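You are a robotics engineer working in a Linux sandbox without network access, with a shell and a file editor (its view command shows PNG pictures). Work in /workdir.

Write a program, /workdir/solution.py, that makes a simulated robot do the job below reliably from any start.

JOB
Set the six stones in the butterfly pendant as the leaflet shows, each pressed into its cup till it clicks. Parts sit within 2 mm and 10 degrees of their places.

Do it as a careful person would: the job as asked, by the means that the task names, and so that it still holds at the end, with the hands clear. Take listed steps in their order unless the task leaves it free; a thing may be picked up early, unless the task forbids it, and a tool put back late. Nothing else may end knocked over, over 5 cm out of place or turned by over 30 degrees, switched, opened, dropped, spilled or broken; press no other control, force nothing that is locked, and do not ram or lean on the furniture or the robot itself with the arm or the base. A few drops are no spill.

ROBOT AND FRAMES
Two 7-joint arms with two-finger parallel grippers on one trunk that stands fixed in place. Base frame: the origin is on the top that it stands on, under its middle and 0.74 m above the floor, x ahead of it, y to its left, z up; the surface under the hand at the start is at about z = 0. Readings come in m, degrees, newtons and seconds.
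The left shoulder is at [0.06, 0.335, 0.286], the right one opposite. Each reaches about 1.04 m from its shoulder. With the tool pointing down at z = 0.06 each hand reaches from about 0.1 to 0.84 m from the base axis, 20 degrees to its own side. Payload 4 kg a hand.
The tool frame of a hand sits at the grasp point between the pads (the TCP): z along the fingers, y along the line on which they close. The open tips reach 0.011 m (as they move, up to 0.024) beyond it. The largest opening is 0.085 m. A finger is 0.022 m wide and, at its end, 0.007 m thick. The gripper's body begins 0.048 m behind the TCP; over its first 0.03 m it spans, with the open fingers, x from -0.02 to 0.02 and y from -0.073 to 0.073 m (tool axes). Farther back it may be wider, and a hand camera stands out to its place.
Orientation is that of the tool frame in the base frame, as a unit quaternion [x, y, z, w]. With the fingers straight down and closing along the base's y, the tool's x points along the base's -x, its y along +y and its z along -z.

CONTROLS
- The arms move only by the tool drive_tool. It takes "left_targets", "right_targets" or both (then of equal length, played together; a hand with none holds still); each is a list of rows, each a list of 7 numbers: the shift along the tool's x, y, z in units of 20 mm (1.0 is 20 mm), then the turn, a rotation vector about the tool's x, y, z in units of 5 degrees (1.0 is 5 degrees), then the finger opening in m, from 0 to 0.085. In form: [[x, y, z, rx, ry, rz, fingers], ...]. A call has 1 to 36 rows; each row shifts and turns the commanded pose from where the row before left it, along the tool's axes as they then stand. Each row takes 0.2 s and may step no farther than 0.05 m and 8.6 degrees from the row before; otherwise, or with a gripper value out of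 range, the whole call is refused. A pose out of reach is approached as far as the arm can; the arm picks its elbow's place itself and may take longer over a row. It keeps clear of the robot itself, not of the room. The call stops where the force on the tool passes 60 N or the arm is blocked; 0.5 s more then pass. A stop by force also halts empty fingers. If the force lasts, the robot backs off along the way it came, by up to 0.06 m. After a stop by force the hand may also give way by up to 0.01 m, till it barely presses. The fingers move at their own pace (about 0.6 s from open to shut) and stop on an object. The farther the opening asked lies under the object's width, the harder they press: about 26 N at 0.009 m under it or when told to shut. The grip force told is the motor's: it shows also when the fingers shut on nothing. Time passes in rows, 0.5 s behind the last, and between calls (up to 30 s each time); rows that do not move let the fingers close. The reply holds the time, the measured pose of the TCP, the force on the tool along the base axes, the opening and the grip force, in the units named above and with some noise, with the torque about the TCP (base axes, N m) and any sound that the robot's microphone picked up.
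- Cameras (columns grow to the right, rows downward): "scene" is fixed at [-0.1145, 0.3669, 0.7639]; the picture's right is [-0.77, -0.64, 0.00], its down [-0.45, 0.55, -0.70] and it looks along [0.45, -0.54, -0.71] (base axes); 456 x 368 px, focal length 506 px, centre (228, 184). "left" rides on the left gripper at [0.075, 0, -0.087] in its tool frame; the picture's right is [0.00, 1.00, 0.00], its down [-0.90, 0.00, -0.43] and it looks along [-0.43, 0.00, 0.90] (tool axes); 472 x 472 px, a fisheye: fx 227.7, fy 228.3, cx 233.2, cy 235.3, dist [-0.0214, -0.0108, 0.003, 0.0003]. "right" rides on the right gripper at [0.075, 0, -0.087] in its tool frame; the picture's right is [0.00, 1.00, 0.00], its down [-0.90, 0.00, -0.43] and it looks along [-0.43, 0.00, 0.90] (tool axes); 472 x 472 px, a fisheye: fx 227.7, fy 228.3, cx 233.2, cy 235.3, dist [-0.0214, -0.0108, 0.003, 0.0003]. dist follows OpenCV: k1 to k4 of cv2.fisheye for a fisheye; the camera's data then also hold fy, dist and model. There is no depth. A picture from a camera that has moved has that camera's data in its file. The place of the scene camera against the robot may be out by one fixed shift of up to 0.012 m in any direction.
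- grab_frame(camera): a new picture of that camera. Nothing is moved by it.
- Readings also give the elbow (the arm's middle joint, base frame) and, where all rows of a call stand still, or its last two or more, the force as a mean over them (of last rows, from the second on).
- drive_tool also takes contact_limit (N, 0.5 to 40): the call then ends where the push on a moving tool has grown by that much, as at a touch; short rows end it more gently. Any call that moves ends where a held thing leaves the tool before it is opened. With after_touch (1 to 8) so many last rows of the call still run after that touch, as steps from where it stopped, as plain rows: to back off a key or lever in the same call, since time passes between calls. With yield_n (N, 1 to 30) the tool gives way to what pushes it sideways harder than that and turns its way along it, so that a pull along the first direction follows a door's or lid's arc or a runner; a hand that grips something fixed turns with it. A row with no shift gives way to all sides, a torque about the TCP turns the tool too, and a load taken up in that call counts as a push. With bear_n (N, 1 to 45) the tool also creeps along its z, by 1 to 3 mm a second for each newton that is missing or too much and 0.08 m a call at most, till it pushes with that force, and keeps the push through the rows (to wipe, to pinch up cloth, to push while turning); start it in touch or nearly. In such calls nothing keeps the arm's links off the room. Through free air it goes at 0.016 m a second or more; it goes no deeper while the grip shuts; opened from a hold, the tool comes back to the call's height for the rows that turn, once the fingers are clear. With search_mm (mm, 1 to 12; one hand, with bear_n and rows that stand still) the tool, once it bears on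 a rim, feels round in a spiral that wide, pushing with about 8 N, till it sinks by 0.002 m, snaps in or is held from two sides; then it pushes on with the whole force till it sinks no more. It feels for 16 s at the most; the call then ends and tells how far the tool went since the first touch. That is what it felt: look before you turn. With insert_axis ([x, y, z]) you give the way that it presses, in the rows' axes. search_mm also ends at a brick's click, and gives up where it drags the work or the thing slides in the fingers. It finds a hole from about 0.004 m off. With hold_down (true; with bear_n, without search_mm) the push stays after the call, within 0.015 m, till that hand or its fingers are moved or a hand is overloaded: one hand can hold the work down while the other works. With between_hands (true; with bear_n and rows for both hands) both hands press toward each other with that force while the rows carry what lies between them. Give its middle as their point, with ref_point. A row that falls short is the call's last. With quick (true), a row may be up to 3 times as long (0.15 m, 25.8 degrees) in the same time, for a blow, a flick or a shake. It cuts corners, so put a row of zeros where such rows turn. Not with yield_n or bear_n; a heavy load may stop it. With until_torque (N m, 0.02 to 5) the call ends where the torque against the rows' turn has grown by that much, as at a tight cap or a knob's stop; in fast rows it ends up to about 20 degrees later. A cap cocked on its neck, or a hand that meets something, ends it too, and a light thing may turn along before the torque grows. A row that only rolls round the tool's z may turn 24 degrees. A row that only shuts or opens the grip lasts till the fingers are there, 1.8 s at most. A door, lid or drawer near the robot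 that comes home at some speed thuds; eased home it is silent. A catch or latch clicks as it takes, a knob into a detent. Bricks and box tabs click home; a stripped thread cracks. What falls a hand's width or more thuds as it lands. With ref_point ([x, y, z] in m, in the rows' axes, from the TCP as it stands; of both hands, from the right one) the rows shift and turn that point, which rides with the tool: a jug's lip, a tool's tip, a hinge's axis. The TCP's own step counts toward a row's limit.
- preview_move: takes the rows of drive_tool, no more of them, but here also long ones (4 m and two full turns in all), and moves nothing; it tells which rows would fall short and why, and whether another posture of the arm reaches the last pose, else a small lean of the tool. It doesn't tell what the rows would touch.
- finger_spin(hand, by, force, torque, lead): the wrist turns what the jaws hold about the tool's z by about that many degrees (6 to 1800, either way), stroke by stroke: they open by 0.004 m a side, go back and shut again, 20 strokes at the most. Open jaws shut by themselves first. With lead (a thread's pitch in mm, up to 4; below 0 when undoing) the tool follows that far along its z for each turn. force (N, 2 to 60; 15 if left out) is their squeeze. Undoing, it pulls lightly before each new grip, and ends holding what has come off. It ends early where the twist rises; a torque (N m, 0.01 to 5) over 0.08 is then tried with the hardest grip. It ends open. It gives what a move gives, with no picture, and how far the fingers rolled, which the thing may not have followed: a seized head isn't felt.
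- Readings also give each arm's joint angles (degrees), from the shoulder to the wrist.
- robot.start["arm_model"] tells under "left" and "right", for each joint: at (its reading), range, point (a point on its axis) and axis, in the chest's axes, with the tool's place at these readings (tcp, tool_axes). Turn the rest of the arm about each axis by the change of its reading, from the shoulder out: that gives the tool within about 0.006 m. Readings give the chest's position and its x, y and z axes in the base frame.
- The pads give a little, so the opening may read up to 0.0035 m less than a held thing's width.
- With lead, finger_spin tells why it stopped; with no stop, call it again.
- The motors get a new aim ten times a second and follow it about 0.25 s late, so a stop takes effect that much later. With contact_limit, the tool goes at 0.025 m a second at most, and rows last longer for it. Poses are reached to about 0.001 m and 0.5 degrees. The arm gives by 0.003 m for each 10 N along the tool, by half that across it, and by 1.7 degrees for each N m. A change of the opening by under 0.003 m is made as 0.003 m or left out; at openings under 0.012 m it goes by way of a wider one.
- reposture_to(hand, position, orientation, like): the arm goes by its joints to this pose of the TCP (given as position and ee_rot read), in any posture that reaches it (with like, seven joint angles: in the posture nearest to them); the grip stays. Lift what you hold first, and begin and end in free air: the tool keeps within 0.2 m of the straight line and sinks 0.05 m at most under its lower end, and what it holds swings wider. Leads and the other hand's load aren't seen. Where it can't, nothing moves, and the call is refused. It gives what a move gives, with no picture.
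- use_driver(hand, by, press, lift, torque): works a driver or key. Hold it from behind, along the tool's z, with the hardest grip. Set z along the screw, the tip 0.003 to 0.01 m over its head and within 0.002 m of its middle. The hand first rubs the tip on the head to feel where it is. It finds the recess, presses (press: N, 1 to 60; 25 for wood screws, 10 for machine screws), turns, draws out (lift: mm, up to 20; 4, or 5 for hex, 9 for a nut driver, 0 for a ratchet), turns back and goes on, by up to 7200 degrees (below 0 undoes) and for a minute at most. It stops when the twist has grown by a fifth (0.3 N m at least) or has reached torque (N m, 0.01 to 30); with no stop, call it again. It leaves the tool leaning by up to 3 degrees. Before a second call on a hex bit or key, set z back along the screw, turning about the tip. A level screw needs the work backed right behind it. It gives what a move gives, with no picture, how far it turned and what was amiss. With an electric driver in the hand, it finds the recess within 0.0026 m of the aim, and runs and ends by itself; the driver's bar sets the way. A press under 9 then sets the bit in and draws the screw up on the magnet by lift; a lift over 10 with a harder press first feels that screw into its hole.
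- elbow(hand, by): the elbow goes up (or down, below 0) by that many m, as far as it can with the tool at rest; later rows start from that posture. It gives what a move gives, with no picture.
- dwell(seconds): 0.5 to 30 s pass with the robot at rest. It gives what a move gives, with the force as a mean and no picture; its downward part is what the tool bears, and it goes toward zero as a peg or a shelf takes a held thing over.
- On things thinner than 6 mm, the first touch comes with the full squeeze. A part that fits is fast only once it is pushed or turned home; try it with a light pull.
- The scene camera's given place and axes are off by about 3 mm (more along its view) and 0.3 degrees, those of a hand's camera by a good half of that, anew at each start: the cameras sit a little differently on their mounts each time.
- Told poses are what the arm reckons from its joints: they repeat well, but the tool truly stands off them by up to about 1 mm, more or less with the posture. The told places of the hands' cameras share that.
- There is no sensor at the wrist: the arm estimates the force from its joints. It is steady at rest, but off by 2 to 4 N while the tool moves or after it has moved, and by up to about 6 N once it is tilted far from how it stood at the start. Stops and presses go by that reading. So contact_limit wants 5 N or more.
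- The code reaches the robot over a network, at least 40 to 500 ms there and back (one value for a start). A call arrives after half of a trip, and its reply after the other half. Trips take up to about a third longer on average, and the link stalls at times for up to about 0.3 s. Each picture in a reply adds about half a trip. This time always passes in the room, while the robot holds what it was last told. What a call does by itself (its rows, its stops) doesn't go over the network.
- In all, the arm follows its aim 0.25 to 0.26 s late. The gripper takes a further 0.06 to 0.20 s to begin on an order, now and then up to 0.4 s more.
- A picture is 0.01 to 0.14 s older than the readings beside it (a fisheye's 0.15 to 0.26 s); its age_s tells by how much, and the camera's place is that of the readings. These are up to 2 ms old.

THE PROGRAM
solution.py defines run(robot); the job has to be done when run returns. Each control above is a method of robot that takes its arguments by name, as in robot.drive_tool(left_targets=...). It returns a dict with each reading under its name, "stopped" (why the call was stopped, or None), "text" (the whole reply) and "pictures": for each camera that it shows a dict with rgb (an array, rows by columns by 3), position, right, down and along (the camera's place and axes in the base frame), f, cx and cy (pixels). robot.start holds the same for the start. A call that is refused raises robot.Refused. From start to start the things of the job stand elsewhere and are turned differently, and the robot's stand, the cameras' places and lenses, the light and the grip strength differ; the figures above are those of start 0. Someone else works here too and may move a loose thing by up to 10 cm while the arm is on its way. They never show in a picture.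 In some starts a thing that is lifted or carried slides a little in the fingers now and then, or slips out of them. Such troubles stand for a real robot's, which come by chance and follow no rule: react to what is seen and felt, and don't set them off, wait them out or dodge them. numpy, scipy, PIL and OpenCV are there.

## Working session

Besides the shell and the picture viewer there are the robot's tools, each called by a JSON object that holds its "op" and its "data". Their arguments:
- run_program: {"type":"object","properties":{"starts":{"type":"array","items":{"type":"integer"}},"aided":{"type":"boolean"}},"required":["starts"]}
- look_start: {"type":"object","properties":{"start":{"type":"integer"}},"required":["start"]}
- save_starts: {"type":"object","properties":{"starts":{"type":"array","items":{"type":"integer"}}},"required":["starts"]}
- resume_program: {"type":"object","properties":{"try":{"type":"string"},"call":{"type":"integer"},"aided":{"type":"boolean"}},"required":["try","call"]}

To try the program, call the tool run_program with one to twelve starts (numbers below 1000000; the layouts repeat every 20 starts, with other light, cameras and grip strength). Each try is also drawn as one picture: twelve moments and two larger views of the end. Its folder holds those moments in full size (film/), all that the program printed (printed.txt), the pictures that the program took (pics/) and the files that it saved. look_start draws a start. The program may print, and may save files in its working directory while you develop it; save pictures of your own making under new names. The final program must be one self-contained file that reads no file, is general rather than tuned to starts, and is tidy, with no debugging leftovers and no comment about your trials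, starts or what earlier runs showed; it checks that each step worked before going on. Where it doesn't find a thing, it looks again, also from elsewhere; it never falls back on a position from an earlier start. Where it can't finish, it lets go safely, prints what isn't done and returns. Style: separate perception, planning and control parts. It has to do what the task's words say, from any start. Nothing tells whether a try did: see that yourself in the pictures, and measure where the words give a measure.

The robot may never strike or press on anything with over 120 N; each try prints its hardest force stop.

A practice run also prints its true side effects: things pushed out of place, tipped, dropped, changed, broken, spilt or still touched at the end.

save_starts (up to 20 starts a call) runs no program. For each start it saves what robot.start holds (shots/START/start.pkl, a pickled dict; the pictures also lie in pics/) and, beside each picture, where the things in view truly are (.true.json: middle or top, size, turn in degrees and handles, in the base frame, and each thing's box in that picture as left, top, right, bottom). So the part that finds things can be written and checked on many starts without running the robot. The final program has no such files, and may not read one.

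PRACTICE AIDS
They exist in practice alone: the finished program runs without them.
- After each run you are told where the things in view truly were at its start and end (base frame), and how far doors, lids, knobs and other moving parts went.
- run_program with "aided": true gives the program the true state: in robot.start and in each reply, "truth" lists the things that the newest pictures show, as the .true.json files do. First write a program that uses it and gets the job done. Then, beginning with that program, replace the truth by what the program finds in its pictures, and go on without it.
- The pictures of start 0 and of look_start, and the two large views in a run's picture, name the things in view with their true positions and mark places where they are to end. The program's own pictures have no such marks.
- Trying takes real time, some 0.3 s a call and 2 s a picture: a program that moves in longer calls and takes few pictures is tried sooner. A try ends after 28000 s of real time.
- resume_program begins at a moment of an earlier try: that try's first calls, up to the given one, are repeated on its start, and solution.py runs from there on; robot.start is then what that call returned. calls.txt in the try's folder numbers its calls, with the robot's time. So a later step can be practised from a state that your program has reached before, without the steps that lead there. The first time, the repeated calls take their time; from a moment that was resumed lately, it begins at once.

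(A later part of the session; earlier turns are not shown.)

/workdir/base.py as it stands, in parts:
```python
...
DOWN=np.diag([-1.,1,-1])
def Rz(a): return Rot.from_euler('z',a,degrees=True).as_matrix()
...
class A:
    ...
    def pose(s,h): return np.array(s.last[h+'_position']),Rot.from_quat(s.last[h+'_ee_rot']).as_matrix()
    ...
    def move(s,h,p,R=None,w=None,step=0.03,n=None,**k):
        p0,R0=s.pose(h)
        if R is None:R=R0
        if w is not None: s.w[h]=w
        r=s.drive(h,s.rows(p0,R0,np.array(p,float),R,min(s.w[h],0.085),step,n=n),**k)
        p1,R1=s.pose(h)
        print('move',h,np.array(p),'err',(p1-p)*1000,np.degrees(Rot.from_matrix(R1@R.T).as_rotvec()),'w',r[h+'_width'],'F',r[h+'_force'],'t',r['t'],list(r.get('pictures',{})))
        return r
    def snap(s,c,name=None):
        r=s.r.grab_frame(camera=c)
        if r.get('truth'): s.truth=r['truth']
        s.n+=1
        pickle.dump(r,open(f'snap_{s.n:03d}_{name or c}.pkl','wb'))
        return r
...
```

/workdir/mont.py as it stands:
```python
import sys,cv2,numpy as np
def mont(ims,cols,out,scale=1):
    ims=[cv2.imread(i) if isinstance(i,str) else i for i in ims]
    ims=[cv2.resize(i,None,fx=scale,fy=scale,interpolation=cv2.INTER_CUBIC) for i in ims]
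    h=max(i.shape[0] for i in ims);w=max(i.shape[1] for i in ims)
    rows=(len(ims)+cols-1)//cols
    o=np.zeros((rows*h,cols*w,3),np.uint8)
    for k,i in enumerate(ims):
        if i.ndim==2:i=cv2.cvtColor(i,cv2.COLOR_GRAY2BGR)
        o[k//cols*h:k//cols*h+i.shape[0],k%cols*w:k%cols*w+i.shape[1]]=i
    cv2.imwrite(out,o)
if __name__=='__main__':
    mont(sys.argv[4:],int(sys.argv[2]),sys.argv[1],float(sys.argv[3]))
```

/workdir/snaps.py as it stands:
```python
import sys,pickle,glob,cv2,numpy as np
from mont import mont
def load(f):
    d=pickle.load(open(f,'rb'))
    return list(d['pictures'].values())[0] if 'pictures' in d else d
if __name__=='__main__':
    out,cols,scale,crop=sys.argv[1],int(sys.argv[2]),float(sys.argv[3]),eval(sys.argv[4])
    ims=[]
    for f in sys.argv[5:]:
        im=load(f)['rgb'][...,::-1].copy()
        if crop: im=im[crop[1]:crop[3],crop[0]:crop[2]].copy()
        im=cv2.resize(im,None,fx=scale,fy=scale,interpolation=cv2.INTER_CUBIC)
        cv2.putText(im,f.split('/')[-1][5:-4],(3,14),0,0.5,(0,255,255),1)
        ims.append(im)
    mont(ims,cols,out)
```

View /workdir/v/a.png

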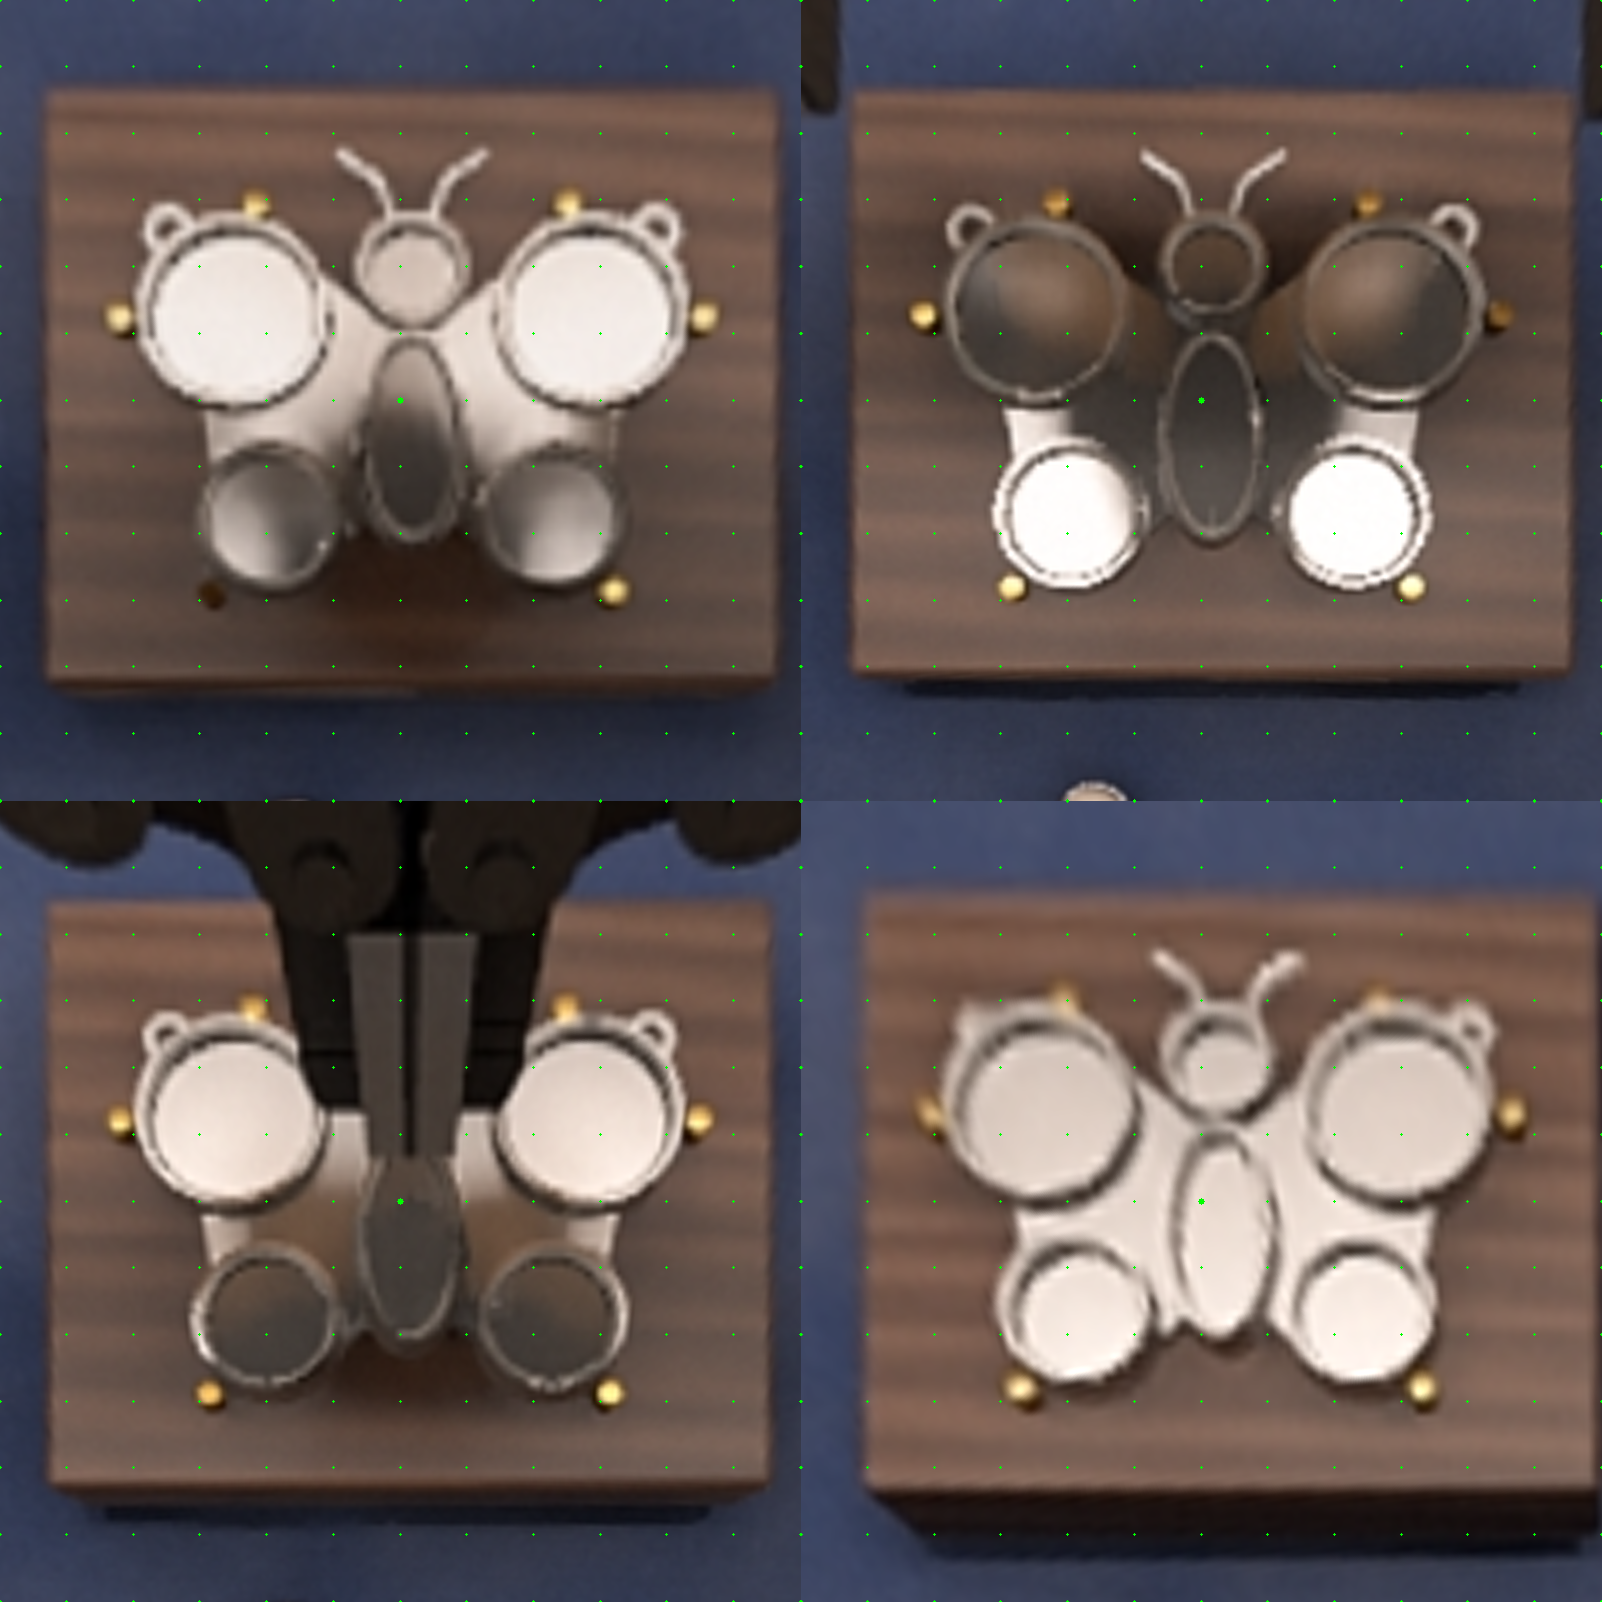

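```bash
cd /workdir; cat > ex.py <<'E'
def yawR(close_deg):
    a=(close_deg-90+90)%180-90
    return Rz(a)@DOWN
def run(robot):
    a=A(robot)
    h='right'
    T={}
    for c in a.truth: T.setdefault(c['name'][:4],[]).append(c)
    RL=np.array([[0,0,1],[-1,0,0],[0,-1,0]],float).T
    S=np.array([0.29,-0.09,0.2])
    a.move('left',[0.33,0.15,0.25],DOWN)
    p0,R0=a.pose('left')
    a.move('left',[0.3,0.1,0.2],RL)
    print(a.last['text'])
    # touch
    a.move(h,[0.28,-0.15,0.06],DOWN,w=0.0)
    a.move(h,[0.28,-0.15,0.04],DOWN,w=0.0)
    r=a.move(h,[0.28,-0.15,0.03],n=10,contact_limit=5); print(r['text'])
    r=robot.dwell(seconds=0.5);print(r['right_position'],r['right_force'])
    a.move(h,[0.28,-0.15,0.08])
    for key,d,k in (('purp',0.012,0),('crea',0.012,0),('pink',0.018,1),('teal',0.024,1)):
        t=sorted(T[key],key=lambda t:t['centre'][1])[0]; c=np.array(t['centre'])
        R=yawR(t['yaw']) if key=='purp' else DOWN
        z=t['foot_top_z'][0]+0.005+0.024
        a.move(h,[c[0],c[1],0.08],R,w=d+0.014)
        a.move(h,[c[0],c[1],z+0.015],R); a.snap(h,key+'above')
        a.move(h,[c[0],c[1],z],R); a.snap(h,key+'around')
        r=a.move(h,[c[0],c[1],z],R,w=max(0,d-0.009),n=1); print(r['right_finger_force']); a.snap(h,key+'grip')
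        a.move(h,[c[0],c[1],0.1],R); a.snap(h,key+'lift')
        a.move(h,S+[0,0,0.024],Rz(90)@DOWN)
        a.move('left',S+[0,0.1,-0.07],RL)
        a.move('left',S+[0,-0.025,-0.07],RL); a.snap('left',key+'side')
        if key=='purp':
            a.move('left',S+[0,0.1,-0.07],RL)
            a.move(h,S+[0,0,0.024],Rz(0)@DOWN)
            a.move('left',S+[0,-0.015,-0.08],RL); a.snap('left',key+'side2')
        a.move('left',S+[0,0.15,-0.06],RL)
        a.move(h,[c[0],c[1],0.08],R)
        a.move(h,[c[0],c[1],z+0.001],R)
        a.move(h,[c[0],c[1],z+0.001],R,w=d+0.014,n=1)
        a.move(h,[c[0],c[1],0.08],R)
E
cat base.py ex.py > solution.py
```

```text
(no output)
```

{"op": "run_program", "data": {"starts": [3], "aided": true}}

```text
start 3: the program ran to its end; ended at 123 s after 83 calls; force stops 0; side effects: none; picture: runs/004_start3/film.png
truly, at the start (base frame, m): purple oval stone middle [0.329, -0.182, 0.017], turned -75.0 degrees; cream pearl stone middle [0.202, -0.076, 0.017], turned -104.0 degrees; teal wing stone middle [0.353, -0.104, 0.017], turned 137.0 degrees; teal wing stone middle [0.344, 0.077, 0.017], turned 58.0 degrees; pink wing stone middle [0.211, 0.134, 0.017], turned 139.0 degrees; pink wing stone middle [0.247, -0.222, 0.017], turned -135.0 degrees; pendant leaflet middle [0.531, -0.104, 0.133], turned -82.0 degrees; butterfly pendant middle [0.286, -0.015, 0.03], turned -90.0 degrees; blue project board middle [0.28, -0.015, 0.016], turned -90.0 degrees; blue thread cone middle [0.657, 0.305, 0.038], turned 90.0 degrees; orange thread cone middle [0.64, 0.363, 0.038], turned 90.0 degrees; green thread cone middle [0.655, 0.42, 0.038], turned 90.0 degrees
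truly, at the end (base frame, m): purple oval stone middle [0.329, -0.182, 0.017], turned -76.0 degrees; cream pearl stone middle [0.202, -0.075, 0.017], turned -103.0 degrees; teal wing stone middle [0.353, -0.104, 0.017], turned 138.0 degrees; teal wing stone middle [0.344, 0.077, 0.017], turned 58.0 degrees; pink wing stone middle [0.211, 0.134, 0.017], turned 139.0 degrees; pink wing stone middle [0.247, -0.222, 0.017], turned -135.0 degrees; butterfly pendant middle [0.286, -0.015, 0.03], turned -90.0 degrees; blue project board middle [0.28, -0.015, 0.016], turned -90.0 degrees; pendant leaflet middle [0.531, -0.104, 0.133], turned -82.0 degrees
nd): the arm was blocked (upper arm on something outside); the commanded pose is now the measured one
move left [ 0.29  -0.115  0.13 ] err [ 6.4 57.8 -1.4] [ 0.6305 -0.9745  0.6305] w 0.085 F [-0.2, -2.9, 0.7] t 87.4 []
move left [0.29 0.06 0.14] err [-0.2 -0.1 -0.3] [-0.0573  0.1718  0.2863] w 0.085 F [0.9, -2.2, 1.1] t 89.6 []
move right [ 0.247 -0.222  0.08 ] err [-0.1  0.2 -0.1] [-0.1146 -0.1146 -0.3438] w 0.0097 F [-0.1, 0.2, -0.2] t 93.0 []
move right [ 0.247 -0.222  0.041] err [ 1.6  0.4 20. ] [-0.2292  0.573   0.3438] w 0.0097 F [0.0, -0.8, -1.1] t 94.2 []
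move right [ 0.247 -0.222  0.041] err [ 2.2  1.  15.8] [-0.2292  0.4584  0.3438] w 0.0316 F [-1.1, -1.4, -0.3] t 95.8 []
move right [ 0.247 -0.222  0.08 ] err [-0.3  0.   0.1] [ 0.1146  0.     -0.1146] w 0.0316 F [-0.9, 0.8, -0.2] t 96.9 []
move right [ 0.353 -0.104  0.08 ] err [ 0.5  0.7 -1. ] [ 0.      0.2292 -0.1146] w 0.0382 F [-1.2, -2.0, -2.1] t 99.1 []
move right [ 0.353 -0.104  0.055] err [-0.2 -0.7  0.9] [-0.3438 -0.2292 -0.1146] w 0.0382 F [-0.8, -0.7, -0.2] t 100.4 []
move right [ 0.353 -0.104  0.04 ] err [-0.1  0.  -0.4] [ 0.2292 -0.1146  0.2292] w 0.0382 F [0.3, -1.7, -1.2] t 102.0 []
move right [ 0.353 -0.104  0.04 ] err [ 0.3 -0.2  0.3] [ 0.1146  0.1146 -0.1146] w 0.0242 F [-0.8, -1.8, -0.8] t 104.2 []
38.3
move right [ 0.353 -0.104  0.1  ] err [0.4 0.4 0.9] [ 0.2292  0.1146 -0.1146] w 0.0242 F [-1.3, -2.0, -3.8] t 106.0 []
move right [ 0.29  -0.09   0.224] err [-1.4  0.5 -1. ] [-0.4862 -0.3242  0.    ] w 0.0242 F [1.3, -2.1, -1.9] t 109.8 []
move left [0.29 0.01 0.13] err [0.4 0.4 0.7] [-0.0573  0.1718  0.0573] w 0.085 F [-0.4, -1.7, 1.7] t 111.1 []
STOP stopped in row 5 (left hand): the arm was blocked (upper arm on something outside); the commanded pose is now the measured one
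move left [ 0.29  -0.115  0.13 ] err [ 0.9 55.  -0.8] [ 0.1146 -0.4584 -0.1146] w 0.085 F [-0.5, -0.8, 2.3] t 112.8 []
move left [0.29 0.06 0.14] err [0.3 0.9 0. ] [-0.172   0.0573  0.172 ] w 0.085 F [0.2, -1.4, 1.9] t 115.2 []
move right [ 0.353 -0.104  0.08 ] err [ 0.2  0.5 -0.1] [ 0.1146  0.2292 -0.1146] w 0.0242 F [-1.1, -1.0, -0.7] t 118.5 []
move right [ 0.353 -0.104  0.041] err [-0.3  0.1  0.6] [-0.1146  0.1146 -0.1146] w 0.0242 F [-0.8, -0.3, -2.1] t 119.8 []
move right [ 0.353 -0.104  0.041] err [-0.2 -0.7  0.9] [ 0.1146 -0.4584  0.4584] w 0.0382 F [-0.9, -0.6, -2.3] t 121.3 []
move right [ 0.353 -0.104  0.08 ] err [ 0.6 -0.1 -0.6] [-0.2292 -0.2292 -0.1146] w 0.0382 F [0.0, -2.3, -1.1] t 122.6 []
```

```bash
cd /workdir; cut -c1-200 runs/004_start3/printed.txt | head -105; python3 snaps.py v/a.png 3 2 "(86,86,386,386)" runs/004_start3/snap_*side*.pkl
```

```text
move left [0.33 0.15 0.25] err [ 0.   0.  -0.2] [ 0.     -0.3438  0.    ] w 0.085 F [0.2, -1.9, 1.6] t 1.5 []
move left [0.3 0.1 0.2] err [-0.3 -0.1  0.3] [-0.2292  0.4584  0.    ] w 0.085 F [1.0, -2.2, 3.8] t 5.6 []
t: 5.6
left_position: [0.2997, 0.0999, 0.2003]
left_ee_rot: [0.501, -0.497, 0.499, 0.503]
left_force: [1.0, -2.2, 3.8]
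left_torque: [0.52, -0.18, -0.08]
left_width: 0.085
left_finger_force: 0.1
left_joint angles: [-56.3, 80.5, -51.0, 139.5, -59.5, 32.2, 175.3]
left_elbow: [0.2828, 0.6791, 0.3602]
right_position: [0.3276, -0.1851, 0.3196]
right_ee_rot: [0.0, 1.0, 0.0, 0.0]
right_force: [0.3, 0.7, 0.1]
right_torque: [-0.11, 0.05, 0.07]
right_width: 0.085
right_finger_force: 0.1
right_joint angles: [28.0, 0.0, -0.2, 104.3, 0.0, 75.8, 151.9]
right_elbow: [0.062, -0.3351, 0.7068]
left joints allow a turn about the tool's z of: [130.0, -360.0]
chest position: [-0.0, 0.0001, 0.2857]
chest axes: [[1.0, 0.0, 0.0], [0.0, 1.0, 0.0], [0.0, 0.0, 1.0]]
move right [ 0.28 -0.15  0.06] err [-0.3  0.4  0.3] [0. 0. 0.] w 0.0 F [-0.3, -0.9, -0.6] t 8.3 []
move right [ 0.28 -0.15  0.04] err [ 0.1 -0.6  0. ] [0.1146 0.     0.    ] w 0.0 F [-0.3, -1.7, -1.5] t 9.5 []
STOP stopped in row 8 (right hand): the force on the tool changed by as much as was asked; the commanded pose now lies on the row's line, as far along as the tool got
move right [ 0.28 -0.15  0.03] err [-0.5  0.3  4.7] [-0.      0.0001 -0.1146] w 0.0 F [-0.8, -0.9, 2.4] t 11.9 []
t: 11.9
left_position: [0.2997, 0.0999, 0.2]
left_ee_rot: [0.501, -0.498, 0.498, 0.503]
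left_force: [1.0, -2.3, 3.8]
left_torque: [0.53, -0.18, -0.09]
left_width: 0.085
left_finger_force: 0.1
left_joint angles: [-56.1, 80.2, -51.0, 139.5, -59.5, 32.4, 175.1]
left_elbow: [0.2839, 0.6779, 0.3621]
right_position: [0.2795, -0.1497, 0.0347]
right_ee_rot: [0.001, 1.0, 0.001, 0.0]
right_force: [-0.8, -0.9, 2.4]
right_torque: [0.16, -0.03, 0.02]
right_width: 0.0
right_finger_force: 31.2
right_joint angles: [36.9, 30.2, -2.9, 136.4, 6.0, 13.5, 134.8]
right_elbow: [0.2319, -0.2079, 0.6501]
right joints allow a turn about the tool's z of: [360.0, -110.0]
chest position: [-0.0, 0.0001, 0.2857]
chest axes: [[1.0, 0.0, 0.0], [0.0, 1.0, 0.0], [0.0, 0.0, 1.0]]
stopped in row 8 (right hand): the force on the tool changed by as much as was asked; the commanded pose now lies on the row's line, as far along as the tool got
[0.2796, -0.1496, 0.0347] [-0.8, -0.9, 2.3]
move right [ 0.28 -0.15  0.08] err [0.2 0.  0.8] [-0.0001 -0.1146 -0.0001] w 0.0 F [1.6, -0.2, -2.8] t 14.6 []
move right [ 0.329 -0.182  0.08 ] err [ 0.5 -0.2 -0.5] [0.0837 0.2422 0.4013] w 0.0261 F [-1.6, 0.4, -0.7] t 15.8 []
move right [ 0.329 -0.182  0.055] err [-0.4  0.1 -0.3] [-0.1435  0.2122 -0.1816] w 0.0261 F [-0.9, -0.4, -0.7] t 16.9 []
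move right [ 0.329 -0.182  0.04 ] err [0.2 0.5 0.1] [-0.1524 -0.5978 -0.2952] w 0.0261 F [0.4, -1.5, -0.4] t 18.6 []
move right [ 0.329 -0.182  0.04 ] err [ 0.4 -0.2  0.6] [-0.0299  0.2272  0.2877] w 0.0121 F [-0.5, -0.1, 0.8] t 20.7 []
33.2
move right [ 0.329 -0.182  0.1  ] err [-0.6  0.3 -0.3] [-0.1286  0.0987  0.1741] w 0.0121 F [0.0, -1.6, -1.1] t 22.5 []
move right [ 0.29  -0.09   0.224] err [ 1.9 -1.  -0.1] [ 0.2431 -0.081  -0.4862] w 0.0121 F [-0.1, -1.8, 0.4] t 25.9 []
move left [0.29 0.01 0.13] err [-0.1 -0.6 -0.1] [ 0.      0.     -0.2292] w 0.085 F [0.8, -1.4, 0.6] t 27.6 []
STOP stopped in row 4 (left hand): the arm was blocked (upper arm on something outside); the commanded pose is now the measured one
move left [ 0.29  -0.115  0.13 ] err [ 5.7 83.5 -1.8] [ 0.7444 -0.859   0.2863] w 0.085 F [0.1, -1.2, 2.6] t 29.2 []
move left [0.29 0.01 0.13] err [-0.9  0.4 -0.4] [0.     0.573  0.1146] w 0.085 F [0.8, -1.5, 1.5] t 31.0 []
move right [ 0.29  -0.09   0.224] err [ 0.  -0.1 -0.2] [-0.2292  0.     -0.1146] w 0.0121 F [1.1, -0.8, -1.1] t 34.2 []
STOP stopped in row 4 (left hand): the arm was blocked; the commanded pose is now the measured one
move left [ 0.29  -0.105  0.12 ] err [ 0.1 66.3 15. ] [ 0.2292 -0.2292 -0.2292] w 0.085 F [0.3, -1.3, 1.9] t 36.5 []
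move left [0.29 0.06 0.14] err [-0.8  0.3  0.1] [-0.1146 -0.      0.1146] w 0.085 F [1.3, -2.7, 1.9] t 38.8 []
move right [ 0.329 -0.182  0.08 ] err [-0.2  0.3 -0.3] [ 0.1436 -0.2123  0.0605] w 0.0121 F [0.0, -1.5, -1.2] t 40.8 []
move right [ 0.329 -0.182  0.041] err [-0.9 -0.5  0.5] [-0.2423  0.0837 -0.0532] w 0.0121 F [-0.3, -1.6, -0.5] t 42.3 []
move right [ 0.329 -0.182  0.041] err [ 0.7  0.2 -0.4] [0.0538 0.4696 0.0605] w 0.0257 F [0.3, -2.6, -1.4] t 43.8 []
move right [ 0.329 -0.182  0.08 ] err [-0.3  0.7  0.8] [ 0.0449 -0.341   0.0605] w 0.0257 F [-0.1, -2.3, -0.1] t 45.1 []
move right [ 0.202 -0.076  0.08 ] err [ 0.4 -0.2 -0.4] [-0.3438  0.     -0.2292] w 0.0257 F [-0.1, -2.5, -2.2] t 47.3 []
move right [ 0.202 -0.076  0.055] err [ 0.8  0.  -0.1] [ 0.3438  0.1146 -0.2292] w 0.0257 F [1.3, -0.6, -0.5] t 48.5 []
move right [ 0.202 -0.076  0.04 ] err [-0.9  0.2  0.4] [ 0.     -0.1146  0.3438] w 0.0257 F [-0.7, -0.6, 0.5] t 50.4 []
move right [ 0.202 -0.076  0.04 ] err [0.7 0.1 0.3] [ 0.1146 -0.1146 -0.1146] w 0.0121 F [0.5, -1.0, 0.2] t 52.5 []
28.8
move right [ 0.202 -0.076  0.1  ] err [-0.8  0.4  0.1] [-0.1146  0.     -0.1146] w 0.0121 F [-0.8, -1.6, -1.2] t 54.3 []
move right [ 0.29  -0.09   0.224] err [ 1.2 -0.1 -0.6] [0.2431 0.081  0.3242] w 0.0121 F [-0.8, -0.4, -0.8] t 58.1 []
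move left [0.29 0.01 0.13] err [ 0.1 -0.9  0.3] [-0.172   0.0573 -0.0573] w 0.085 F [0.3, -1.9, 3.3] t 59.4 []
STOP stopped in row 4 (left hand): the arm was blocked (upper arm on something outside); the commanded pose is now the measured one
move left [ 0.29  -0.115  0.13 ] err [ 1.7 62.3 -1.1] [ 0.6875 -0.6875 -0.    ] w 0.085 F [0.5, -1.9, 3.7] t 61.1 []
move left [0.29 0.06 0.14] err [-0.9 -0.3  0. ] [ 0.      0.     -0.2292] w 0.085 F [0.6, -1.7, 2.9] t 63.3 []
move right [ 0.202 -0.076  0.08 ] err [ 0.2 -0.6  0.7] [-0.3438  0.      0.1146] w 0.0121 F [0.2, -2.3, -0.9] t 66.6 []
move right [ 0.202 -0.076  0.041] err [ 0.   0.  -0.4] [0.3438 0.     0.1146] w 0.0121 F [0.8, -1.9, -0.6] t 67.9 []
move right [ 0.202 -0.076  0.041] err [0.  1.1 0.4] [ 0.      0.     -0.3438] w 0.0257 F [0.0, -0.7, -0.1] t 69.5 []
move right [ 0.202 -0.076  0.08 ] err [-0.6 -0.4 -0.2] [ 0.     -0.2292  0.2292] w 0.0257 F [-0.1, -1.7, -0.2] t 70.7 []
move right [ 0.247 -0.222  0.08 ] err [-0.2 -0.2 -0.1] [ 0.      0.2292 -0.3438] w 0.0316 F [-2.1, 1.3, -0.7] t 72.8 []
move right [ 0.247 -0.222  0.055] err [2.4 0.9 0.4] [-0.2292  0.4584  0.3438] w 0.0316 F [-0.6, -2.1, -0.3] t 74.9 []
move right [ 0.247 -0.222  0.04 ] err [ 2.3  0.8 15.6] [-0.2292  0.3438  0.3438] w 0.0316 F [-0.4, -1.9, -0.4] t 76.6 []
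move right [ 0.247 -0.222  0.04 ] err [3.2 2.1 9.2] [-0.2292  0.3438  0.3438] w 0.0097 F [-0.9, -0.5, 0.4] t 78.8 []
0.0
move right [ 0.247 -0.222  0.1  ] err [ 0.1 -0.1  0.5] [-0.2292  0.3438 -0.2292] w 0.0097 F [1.1, -0.1, -3.3] t 80.6 []
move right [ 0.29  -0.09   0.224] err [-0.5 -0.4 -0.5] [-0.     -0.3242  0.1621] w 0.0097 F [-0.6, -2.1, -1.8] t 84.4 []
move left [0.29 0.01 0.13] err [-1.  -0.4  0. ] [-0.2292 -0.1146  0.1146] w 0.085 F [-0.4, -0.7, 3.5] t 85.7 []
STOP stopped in row 5 (left hand): the arm was blocked (upper arm on something outside); the commanded pose is now the measured one
move left [ 0.29  -0.115  0.13 ] err [ 6.4 57.8 -1.4] [ 0.6305 -0.9745  0.6305] w 0.085 F [-0.2, -2.9, 0.7] t 87.4 []
move left [0.29 0.06 0.14] err [-0.2 -0.1 -0.3] [-0.0573  0.1718  0.2863] w 0.085 F [0.9, -2.2, 1.1] t 89.6 []
move right [ 0.247 -0.222  0.08 ] err [-0.1  0.2 -0.1] [-0.1146 -0.1146 -0.3438] w 0.0097 F [-0.1, 0.2, -0.2] t 93.0 []
move right [ 0.247 -0.222  0.041] err [ 1.6  0.4 20. ] [-0.2292  0.573   0.3438] w 0.0097 F [0.0, -0.8, -1.1] t 94.2 []
move right [ 0.247 -0.222  0.041] err [ 2.2  1.  15.8] [-0.2292  0.4584  0.3438] w 0.0316 F [-1.1, -1.4, -0.3] t 95.8 []
move right [ 0.247 -0.222  0.08 ] err [-0.3  0.   0.1] [ 0.1146  0.     -0.1146] w 0.0316 F [-0.9, 0.8, -0.2] t 96.9 []
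move right [ 0.353 -0.104  0.08 ] err [ 0.5  0.7 -1. ] [ 0.      0.2292 -0.1146] w 0.0382 F [-1.2, -2.0, -2.1] t 99.1 []
move right [ 0.353 -0.104  0.055] err [-0.2 -0.7  0.9] [-0.3438 -0.2292 -0.1146] w 0.0382 F [-0.8, -0.7, -0.2] t 100.4 []
move right [ 0.353 -0.104  0.04 ] err [-0.1  0.  -0.4] [ 0.2292 -0.1146  0.2292] w 0.0382 F [0.3, -1.7, -1.2] t 102.0 []
move right [ 0.353 -0.104  0.04 ] err [ 0.3 -0.2  0.3] [ 0.1146  0.1146 -0.1146] w 0.0242 F [-0.8, -1.8, -0.8] t 104.2 []
38.3
move right [ 0.353 -0.104  0.1  ] err [0.4 0.4 0.9] [ 0.2292  0.1146 -0.1146] w 0.0242 F [-1.3, -2.0, -3.8] t 106.0 []
move right [ 0.29  -0.09   0.224] err [-1.4  0.5 -1. ] [-0.4862 -0.3242  0.    ] w 0.0242 F [1.3, -2.1, -1.9] t 109.8 []
```

View /workdir/v/a.png

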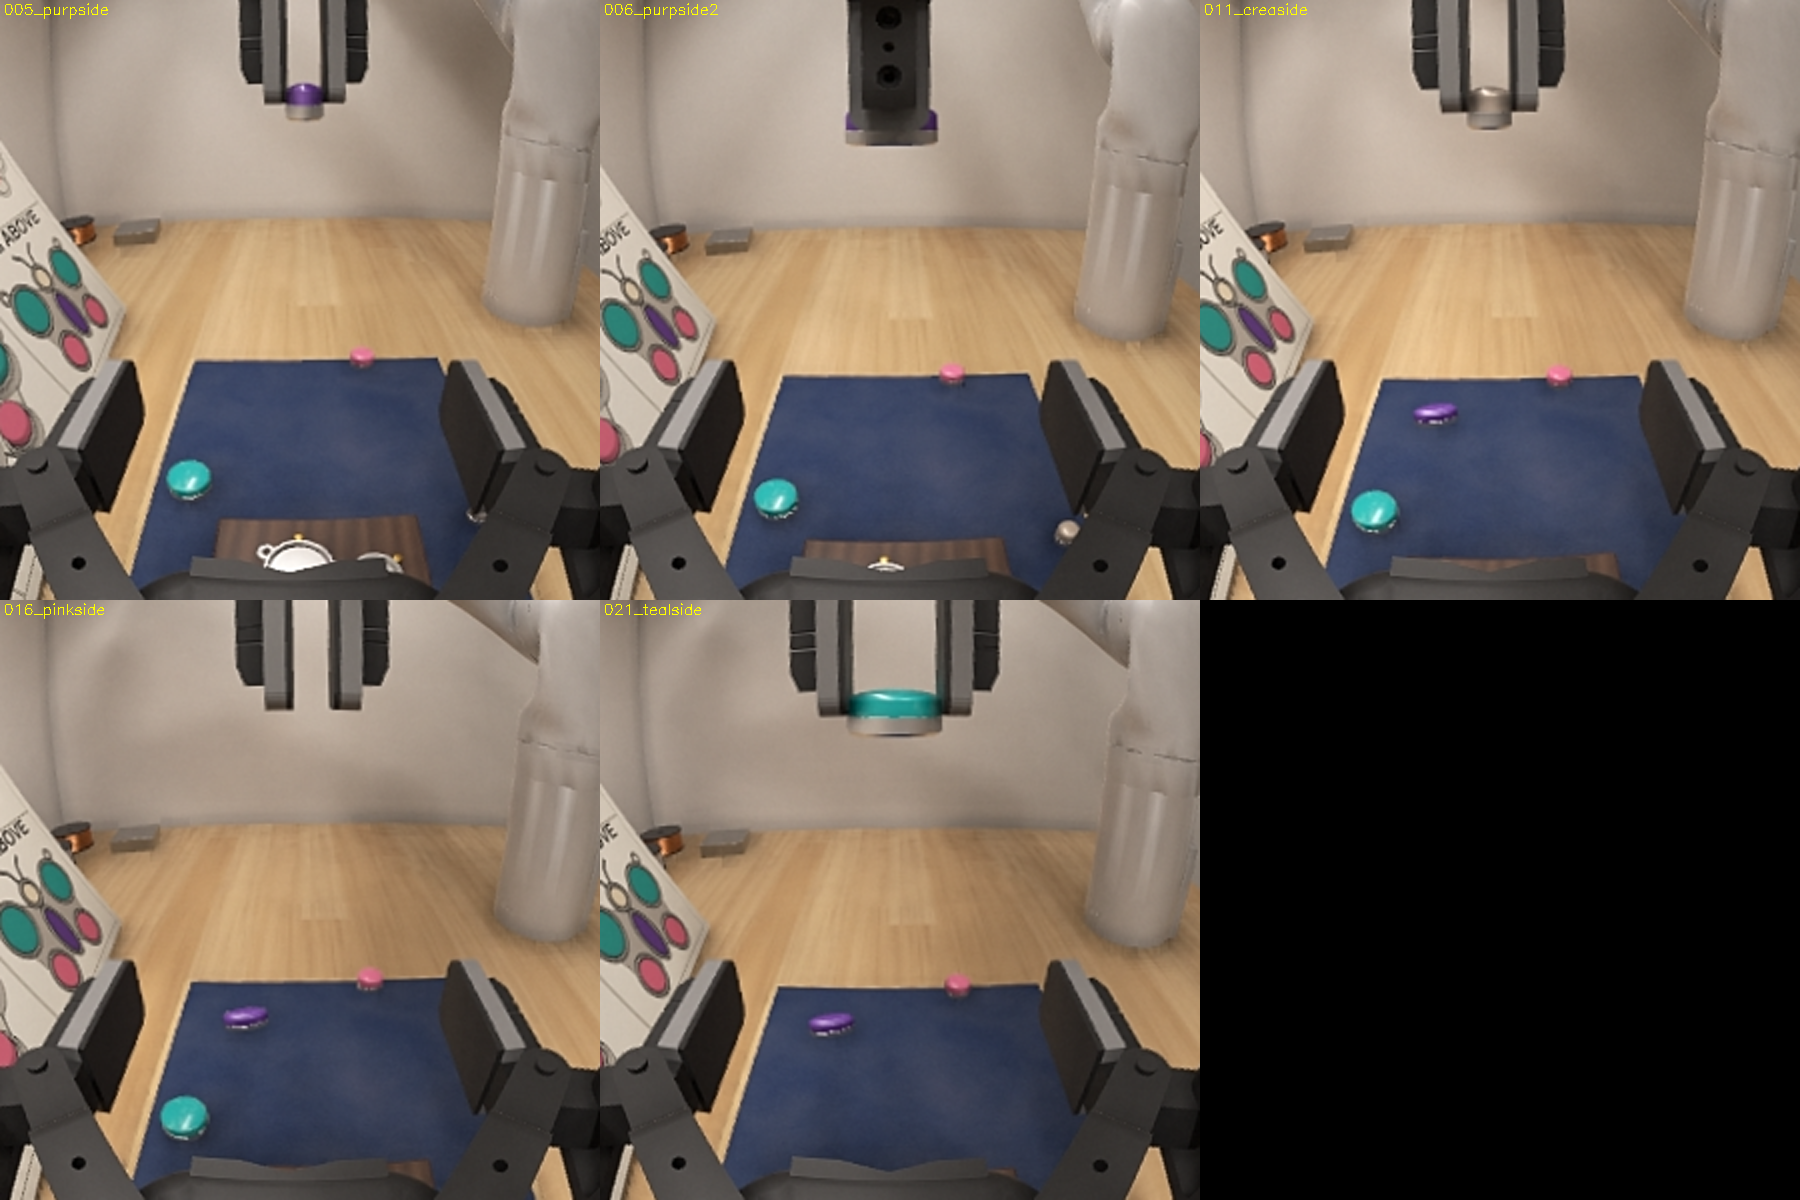

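```bash
cd /workdir; cat > base.py <<'E'
import numpy as np, cv2, pickle, time
from scipy.spatial.transform import Rotation as Rot
np.set_printoptions(precision=4,suppress=True,linewidth=200)
DOWN=np.diag([-1.,1,-1])
def Rz(a): return Rot.from_euler('z',a,degrees=True).as_matrix()
def Rax(ax,a): 
    ax=np.array(ax,float); return Rot.from_rotvec(ax/np.linalg.norm(ax)*np.radians(a)).as_matrix()
def extra(r):
    return [l for l in r['text'].split('\n') if not l.startswith(('t:','left','right','chest'))]
class A:
    def __init__(s,robot):
        s.r=robot; s.last=robot.start; s.n=0
        s.w={h:robot.start[h+'_width'] for h in('left','right')}
        s.truth=robot.start.get('truth')
        s.cmd={h:s.pose(h) for h in('left','right')}
    def pose(s,h): return np.array(s.last[h+'_position']),Rot.from_quat(s.last[h+'_ee_rot']).as_matrix()
    def rows(s,p0,R0,p,R,w,step=0.03,astep=8,n=None):
        rv=Rot.from_matrix(R0.T@R).as_rotvec()
        if n is None: n=max(1,int(np.ceil(max(np.linalg.norm(p-p0)/step,np.degrees(np.linalg.norm(rv))/astep))))
        out=[]
        for i in range(n):
            Ri=R0@Rot.from_rotvec(rv*i/n).as_matrix()
            out.append([float(x) for x in [*(Ri.T@(p-p0)/n/0.02),*(np.degrees(rv)/n/5),w]])
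        return out
    def drive(s,h,rows,**k):
        for i in range(0,len(rows),36):
            s.last=s.r.drive_tool(**{h+'_targets':rows[i:i+36]},**k)
            if s.last.get('truth'): s.truth=s.last['truth']
            if extra(s.last): print('  >>',extra(s.last))
            if s.last['stopped']: break
        return s.last
    def move(s,h,p,R=None,w=None,step=0.03,n=None,**k):
        p0,R0=s.cmd[h]
        if R is None:R=R0
        if w is not None: s.w[h]=w
        r=s.drive(h,s.rows(p0,R0,np.array(p,float),R,min(s.w[h],0.085),step,n=n),**k)
        p1,R1=s.pose(h)
        s.cmd[h]=(np.array(p,float),R)
        if r['stopped'] or np.linalg.norm(p1-p)>0.004 or 'bear_n' in k: s.cmd[h]=(p1,R1)
        print('move',h,np.array(p),'err',((p1-p)*1000).round(1),np.degrees(Rot.from_matrix(R1@R.T).as_rotvec()).round(1),'w',r[h+'_width'],r[h+'_finger_force'],'F',r[h+'_force'],'t',r['t'])
        return r
    def dwell(s,h,t=0.5):
        r=s.last=s.r.dwell(seconds=t); p1,R1=s.pose(h); p,R=s.cmd[h]
        print('   dwell err',((p1-p)*1000).round(1),np.degrees(Rot.from_matrix(R1@R.T).as_rotvec()).round(1),'F',r[h+'_force'],extra(r))
    def snap(s,c,name=None):
        r=s.r.grab_frame(camera=c)
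        if r.get('truth'): s.truth=r['truth']
        s.n+=1
        r['last']={k:v for k,v in s.last.items() if k!='pictures'}
        pickle.dump(r,open(f'snap_{s.n:03d}_{name or c}.pkl','wb'))
        return r
    def things(s,name): return [t for t in s.truth if name in t['name']]
E
cat > ex.py <<'E'
def run(robot):
    a=A(robot)
    B=np.array(a.things('board')[0]['centre']); B[2]=0
    a.move('left',[0.3,0.3,0.3],DOWN)
    for h,sg in(('right',-1),('left',1)):
        a.move(h,B+[0,0,0.2],DOWN,w=0.085); a.dwell(h); a.snap(h)
        for yaw,z,off,tilt in((0,.12,.02,0),(0,.07,.03,0),(0,.06,0.01,0),(0,.065,0.03,15),(40,.07,.03,0),(80,.07,.03,0),(80,.12,.03,0),(-40,.07,.03,0),(-80,.07,.03,0),(-80,.12,.03,0),(0,.09,.0,-25)):
            R=Rz(yaw)@Rax([0,1,0],-tilt)@DOWN
            a.move(h,B+Rz(yaw)@[off,0,z],R); a.dwell(h); a.dwell(h); a.snap(h)
        a.move(h,B+[0,0,0.08],DOWN)
        for d in ([.001,0,0],[.0005,0,0],[-.0005,0,0],[0,0,0],[0,.0005,0],[0,0.001,0],[0,0,0],[0,0,0]):
            a.move(h,B+[0,0,0.08]+d,DOWN); a.dwell(h)
        a.move(h,B+[0,-0.1,0.08],DOWN)
        for w in (0.05,0.03,0.018,0.012,0):
            a.move(h,B+[0,-0.1,0.08],DOWN,w=w); a.dwell(h); a.snap(h,h+'fing')
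        a.move(h,[0.3,0.3*sg,0.3],DOWN,w=0.085)
    r=robot.preview_move(left_targets=[[0,0,14,0,0,0,0.05],[5,0,0,0,0,0,0.05]]); print(r)
    r=robot.preview_move(left_targets=[[0,0,2,0,0,0,0.05],[1,0,0,0,0,0,0.05]]); print(r)
E
cat base.py ex.py > solution.py
```

```text
(no output)
```

{"op": "run_program", "data": {"starts": [3], "aided": true}}

```text
start 3: the program ran to its end; ended at 213 s after 165 calls; force stops 0; side effects: none; picture: runs/005_start3/film.png
truly, at the start (base frame, m): purple oval stone middle [0.329, -0.182, 0.017], turned -75.0 degrees; cream pearl stone middle [0.202, -0.076, 0.017], turned -104.0 degrees; teal wing stone middle [0.353, -0.104, 0.017], turned 137.0 degrees; teal wing stone middle [0.344, 0.077, 0.017], turned 58.0 degrees; pink wing stone middle [0.211, 0.134, 0.017], turned 139.0 degrees; pink wing stone middle [0.247, -0.222, 0.017], turned -135.0 degrees; pendant leaflet middle [0.531, -0.104, 0.133], turned -82.0 degrees; butterfly pendant middle [0.286, -0.015, 0.03], turned -90.0 degrees; blue project board middle [0.28, -0.015, 0.016], turned -90.0 degrees; blue thread cone middle [0.657, 0.305, 0.038], turned 90.0 degrees; orange thread cone middle [0.64, 0.363, 0.038], turned 90.0 degrees; green thread cone middle [0.655, 0.42, 0.038], turned 90.0 degrees
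truly, at the end (base frame, m): purple oval stone middle [0.329, -0.182, 0.017], turned -75.0 degrees; cream pearl stone middle [0.202, -0.076, 0.017], turned -104.0 degrees; teal wing stone middle [0.353, -0.104, 0.017], turned 137.0 degrees; teal wing stone middle [0.344, 0.077, 0.017], turned 58.0 degrees; pink wing stone middle [0.211, 0.134, 0.017], turned 139.0 degrees; pink wing stone middle [0.247, -0.222, 0.017], turned -135.0 degrees; pendant leaflet middle [0.531, -0.104, 0.133], turned -82.0 degrees; butterfly pendant middle [0.286, -0.015, 0.03], turned -90.0 degrees; blue project board middle [0.28, -0.015, 0.016], turned -90.0 degrees; beeswax cake middle [0.535, 0.51, 0.007], turned 90.0 degrees; orange thread cone middle [0.64, 0.363, 0.038], turned 90.0 degrees; blue thread cone middle [0.657, 0.305, 0.038], turned 90.0 degrees
op_z': [0.027, 0.033]}, {'name': 'blue project board', 'centre': [0.28, -0.015, 0.016], 'size': [0.44, 0.2, 0.031], 'yaw': -90.0, 'tilt': 0, 'foot_top_z': [0.0, 0.031]}, {'name': 'beeswax cake', 'centre': [0.535, 0.51, 0.007], 'size': [0.048, 0.048, 0.014], 'yaw': 90.0, 'tilt': 0, 'foot_top_z': [0.0, 0.014]}, {'name': 'orange thread cone', 'centre': [0.64, 0.363, 0.038], 'size': [0.044, 0.044, 0.076], 'yaw': 90.0, 'tilt': 0, 'foot_top_z': [0.0, 0.076]}, {'name': 'blue thread cone', 'centre': [0.657, 0.305, 0.038], 'size': [0.044, 0.044, 0.076], 'yaw': 90.0, 'tilt': 0, 'foot_top_z': [0.0, 0.076]}], 'pictures': {}}
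{'stopped': None, 'text': 'every row is in reach', 'every row is in reach': '', 'truth': [{'name': 'purple oval stone', 'centre': [0.329, -0.182, 0.017], 'size': [0.012, 0.028, 0.011], 'yaw': -75.0, 'tilt': 0, 'foot_top_z': [0.011, 0.022]}, {'name': 'cream pearl stone', 'centre': [0.202, -0.076, 0.017], 'size': [0.012, 0.012, 0.011], 'yaw': -104.0, 'tilt': 0, 'foot_top_z': [0.011, 0.022]}, {'name': 'teal wing stone', 'centre': [0.353, -0.104, 0.017], 'size': [0.024, 0.024, 0.011], 'yaw': 137.0, 'tilt': 0, 'foot_top_z': [0.011, 0.022]}, {'name': 'teal wing stone', 'centre': [0.344, 0.077, 0.017], 'size': [0.024, 0.024, 0.011], 'yaw': 58.0, 'tilt': 0, 'foot_top_z': [0.011, 0.022]}, {'name': 'pink wing stone', 'centre': [0.211, 0.134, 0.017], 'size': [0.018, 0.018, 0.011], 'yaw': 139.0, 'tilt': 0, 'foot_top_z': [0.011, 0.022]}, {'name': 'pink wing stone', 'centre': [0.247, -0.222, 0.017], 'size': [0.018, 0.018, 0.011], 'yaw': -135.0, 'tilt': 0, 'foot_top_z': [0.011, 0.022]}, {'name': 'pendant leaflet', 'centre': [0.531, -0.104, 0.133], 'size': [0.42, 0.193, 0.265], 'yaw': -82.0, 'tilt': 0, 'foot_top_z': [0.0, 0.265]}, {'name': 'butterfly pendant', 'centre': [0.286, -0.015, 0.03], 'size': [0.084, 0.07, 0.006], 'yaw': -90.0, 'tilt': 0, 'foot_top_z': [0.027, 0.033]}, {'name': 'blue project board', 'centre': [0.28, -0.015, 0.016], 'size': [0.44, 0.2, 0.031], 'yaw': -90.0, 'tilt': 0, 'foot_top_z': [0.0, 0.031]}, {'name': 'beeswax cake', 'centre': [0.535, 0.51, 0.007], 'size': [0.048, 0.048, 0.014], 'yaw': 90.0, 'tilt': 0, 'foot_top_z': [0.0, 0.014]}, {'name': 'orange thread cone', 'centre': [0.64, 0.363, 0.038], 'size': [0.044, 0.044, 0.076], 'yaw': 90.0, 'tilt': 0, 'foot_top_z': [0.0, 0.076]}, {'name': 'blue thread cone', 'centre': [0.657, 0.305, 0.038], 'size': [0.044, 0.044,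 0.076], 'yaw': 90.0, 'tilt': 0, 'foot_top_z': [0.0, 0.076]}], 'pictures': {}}
```

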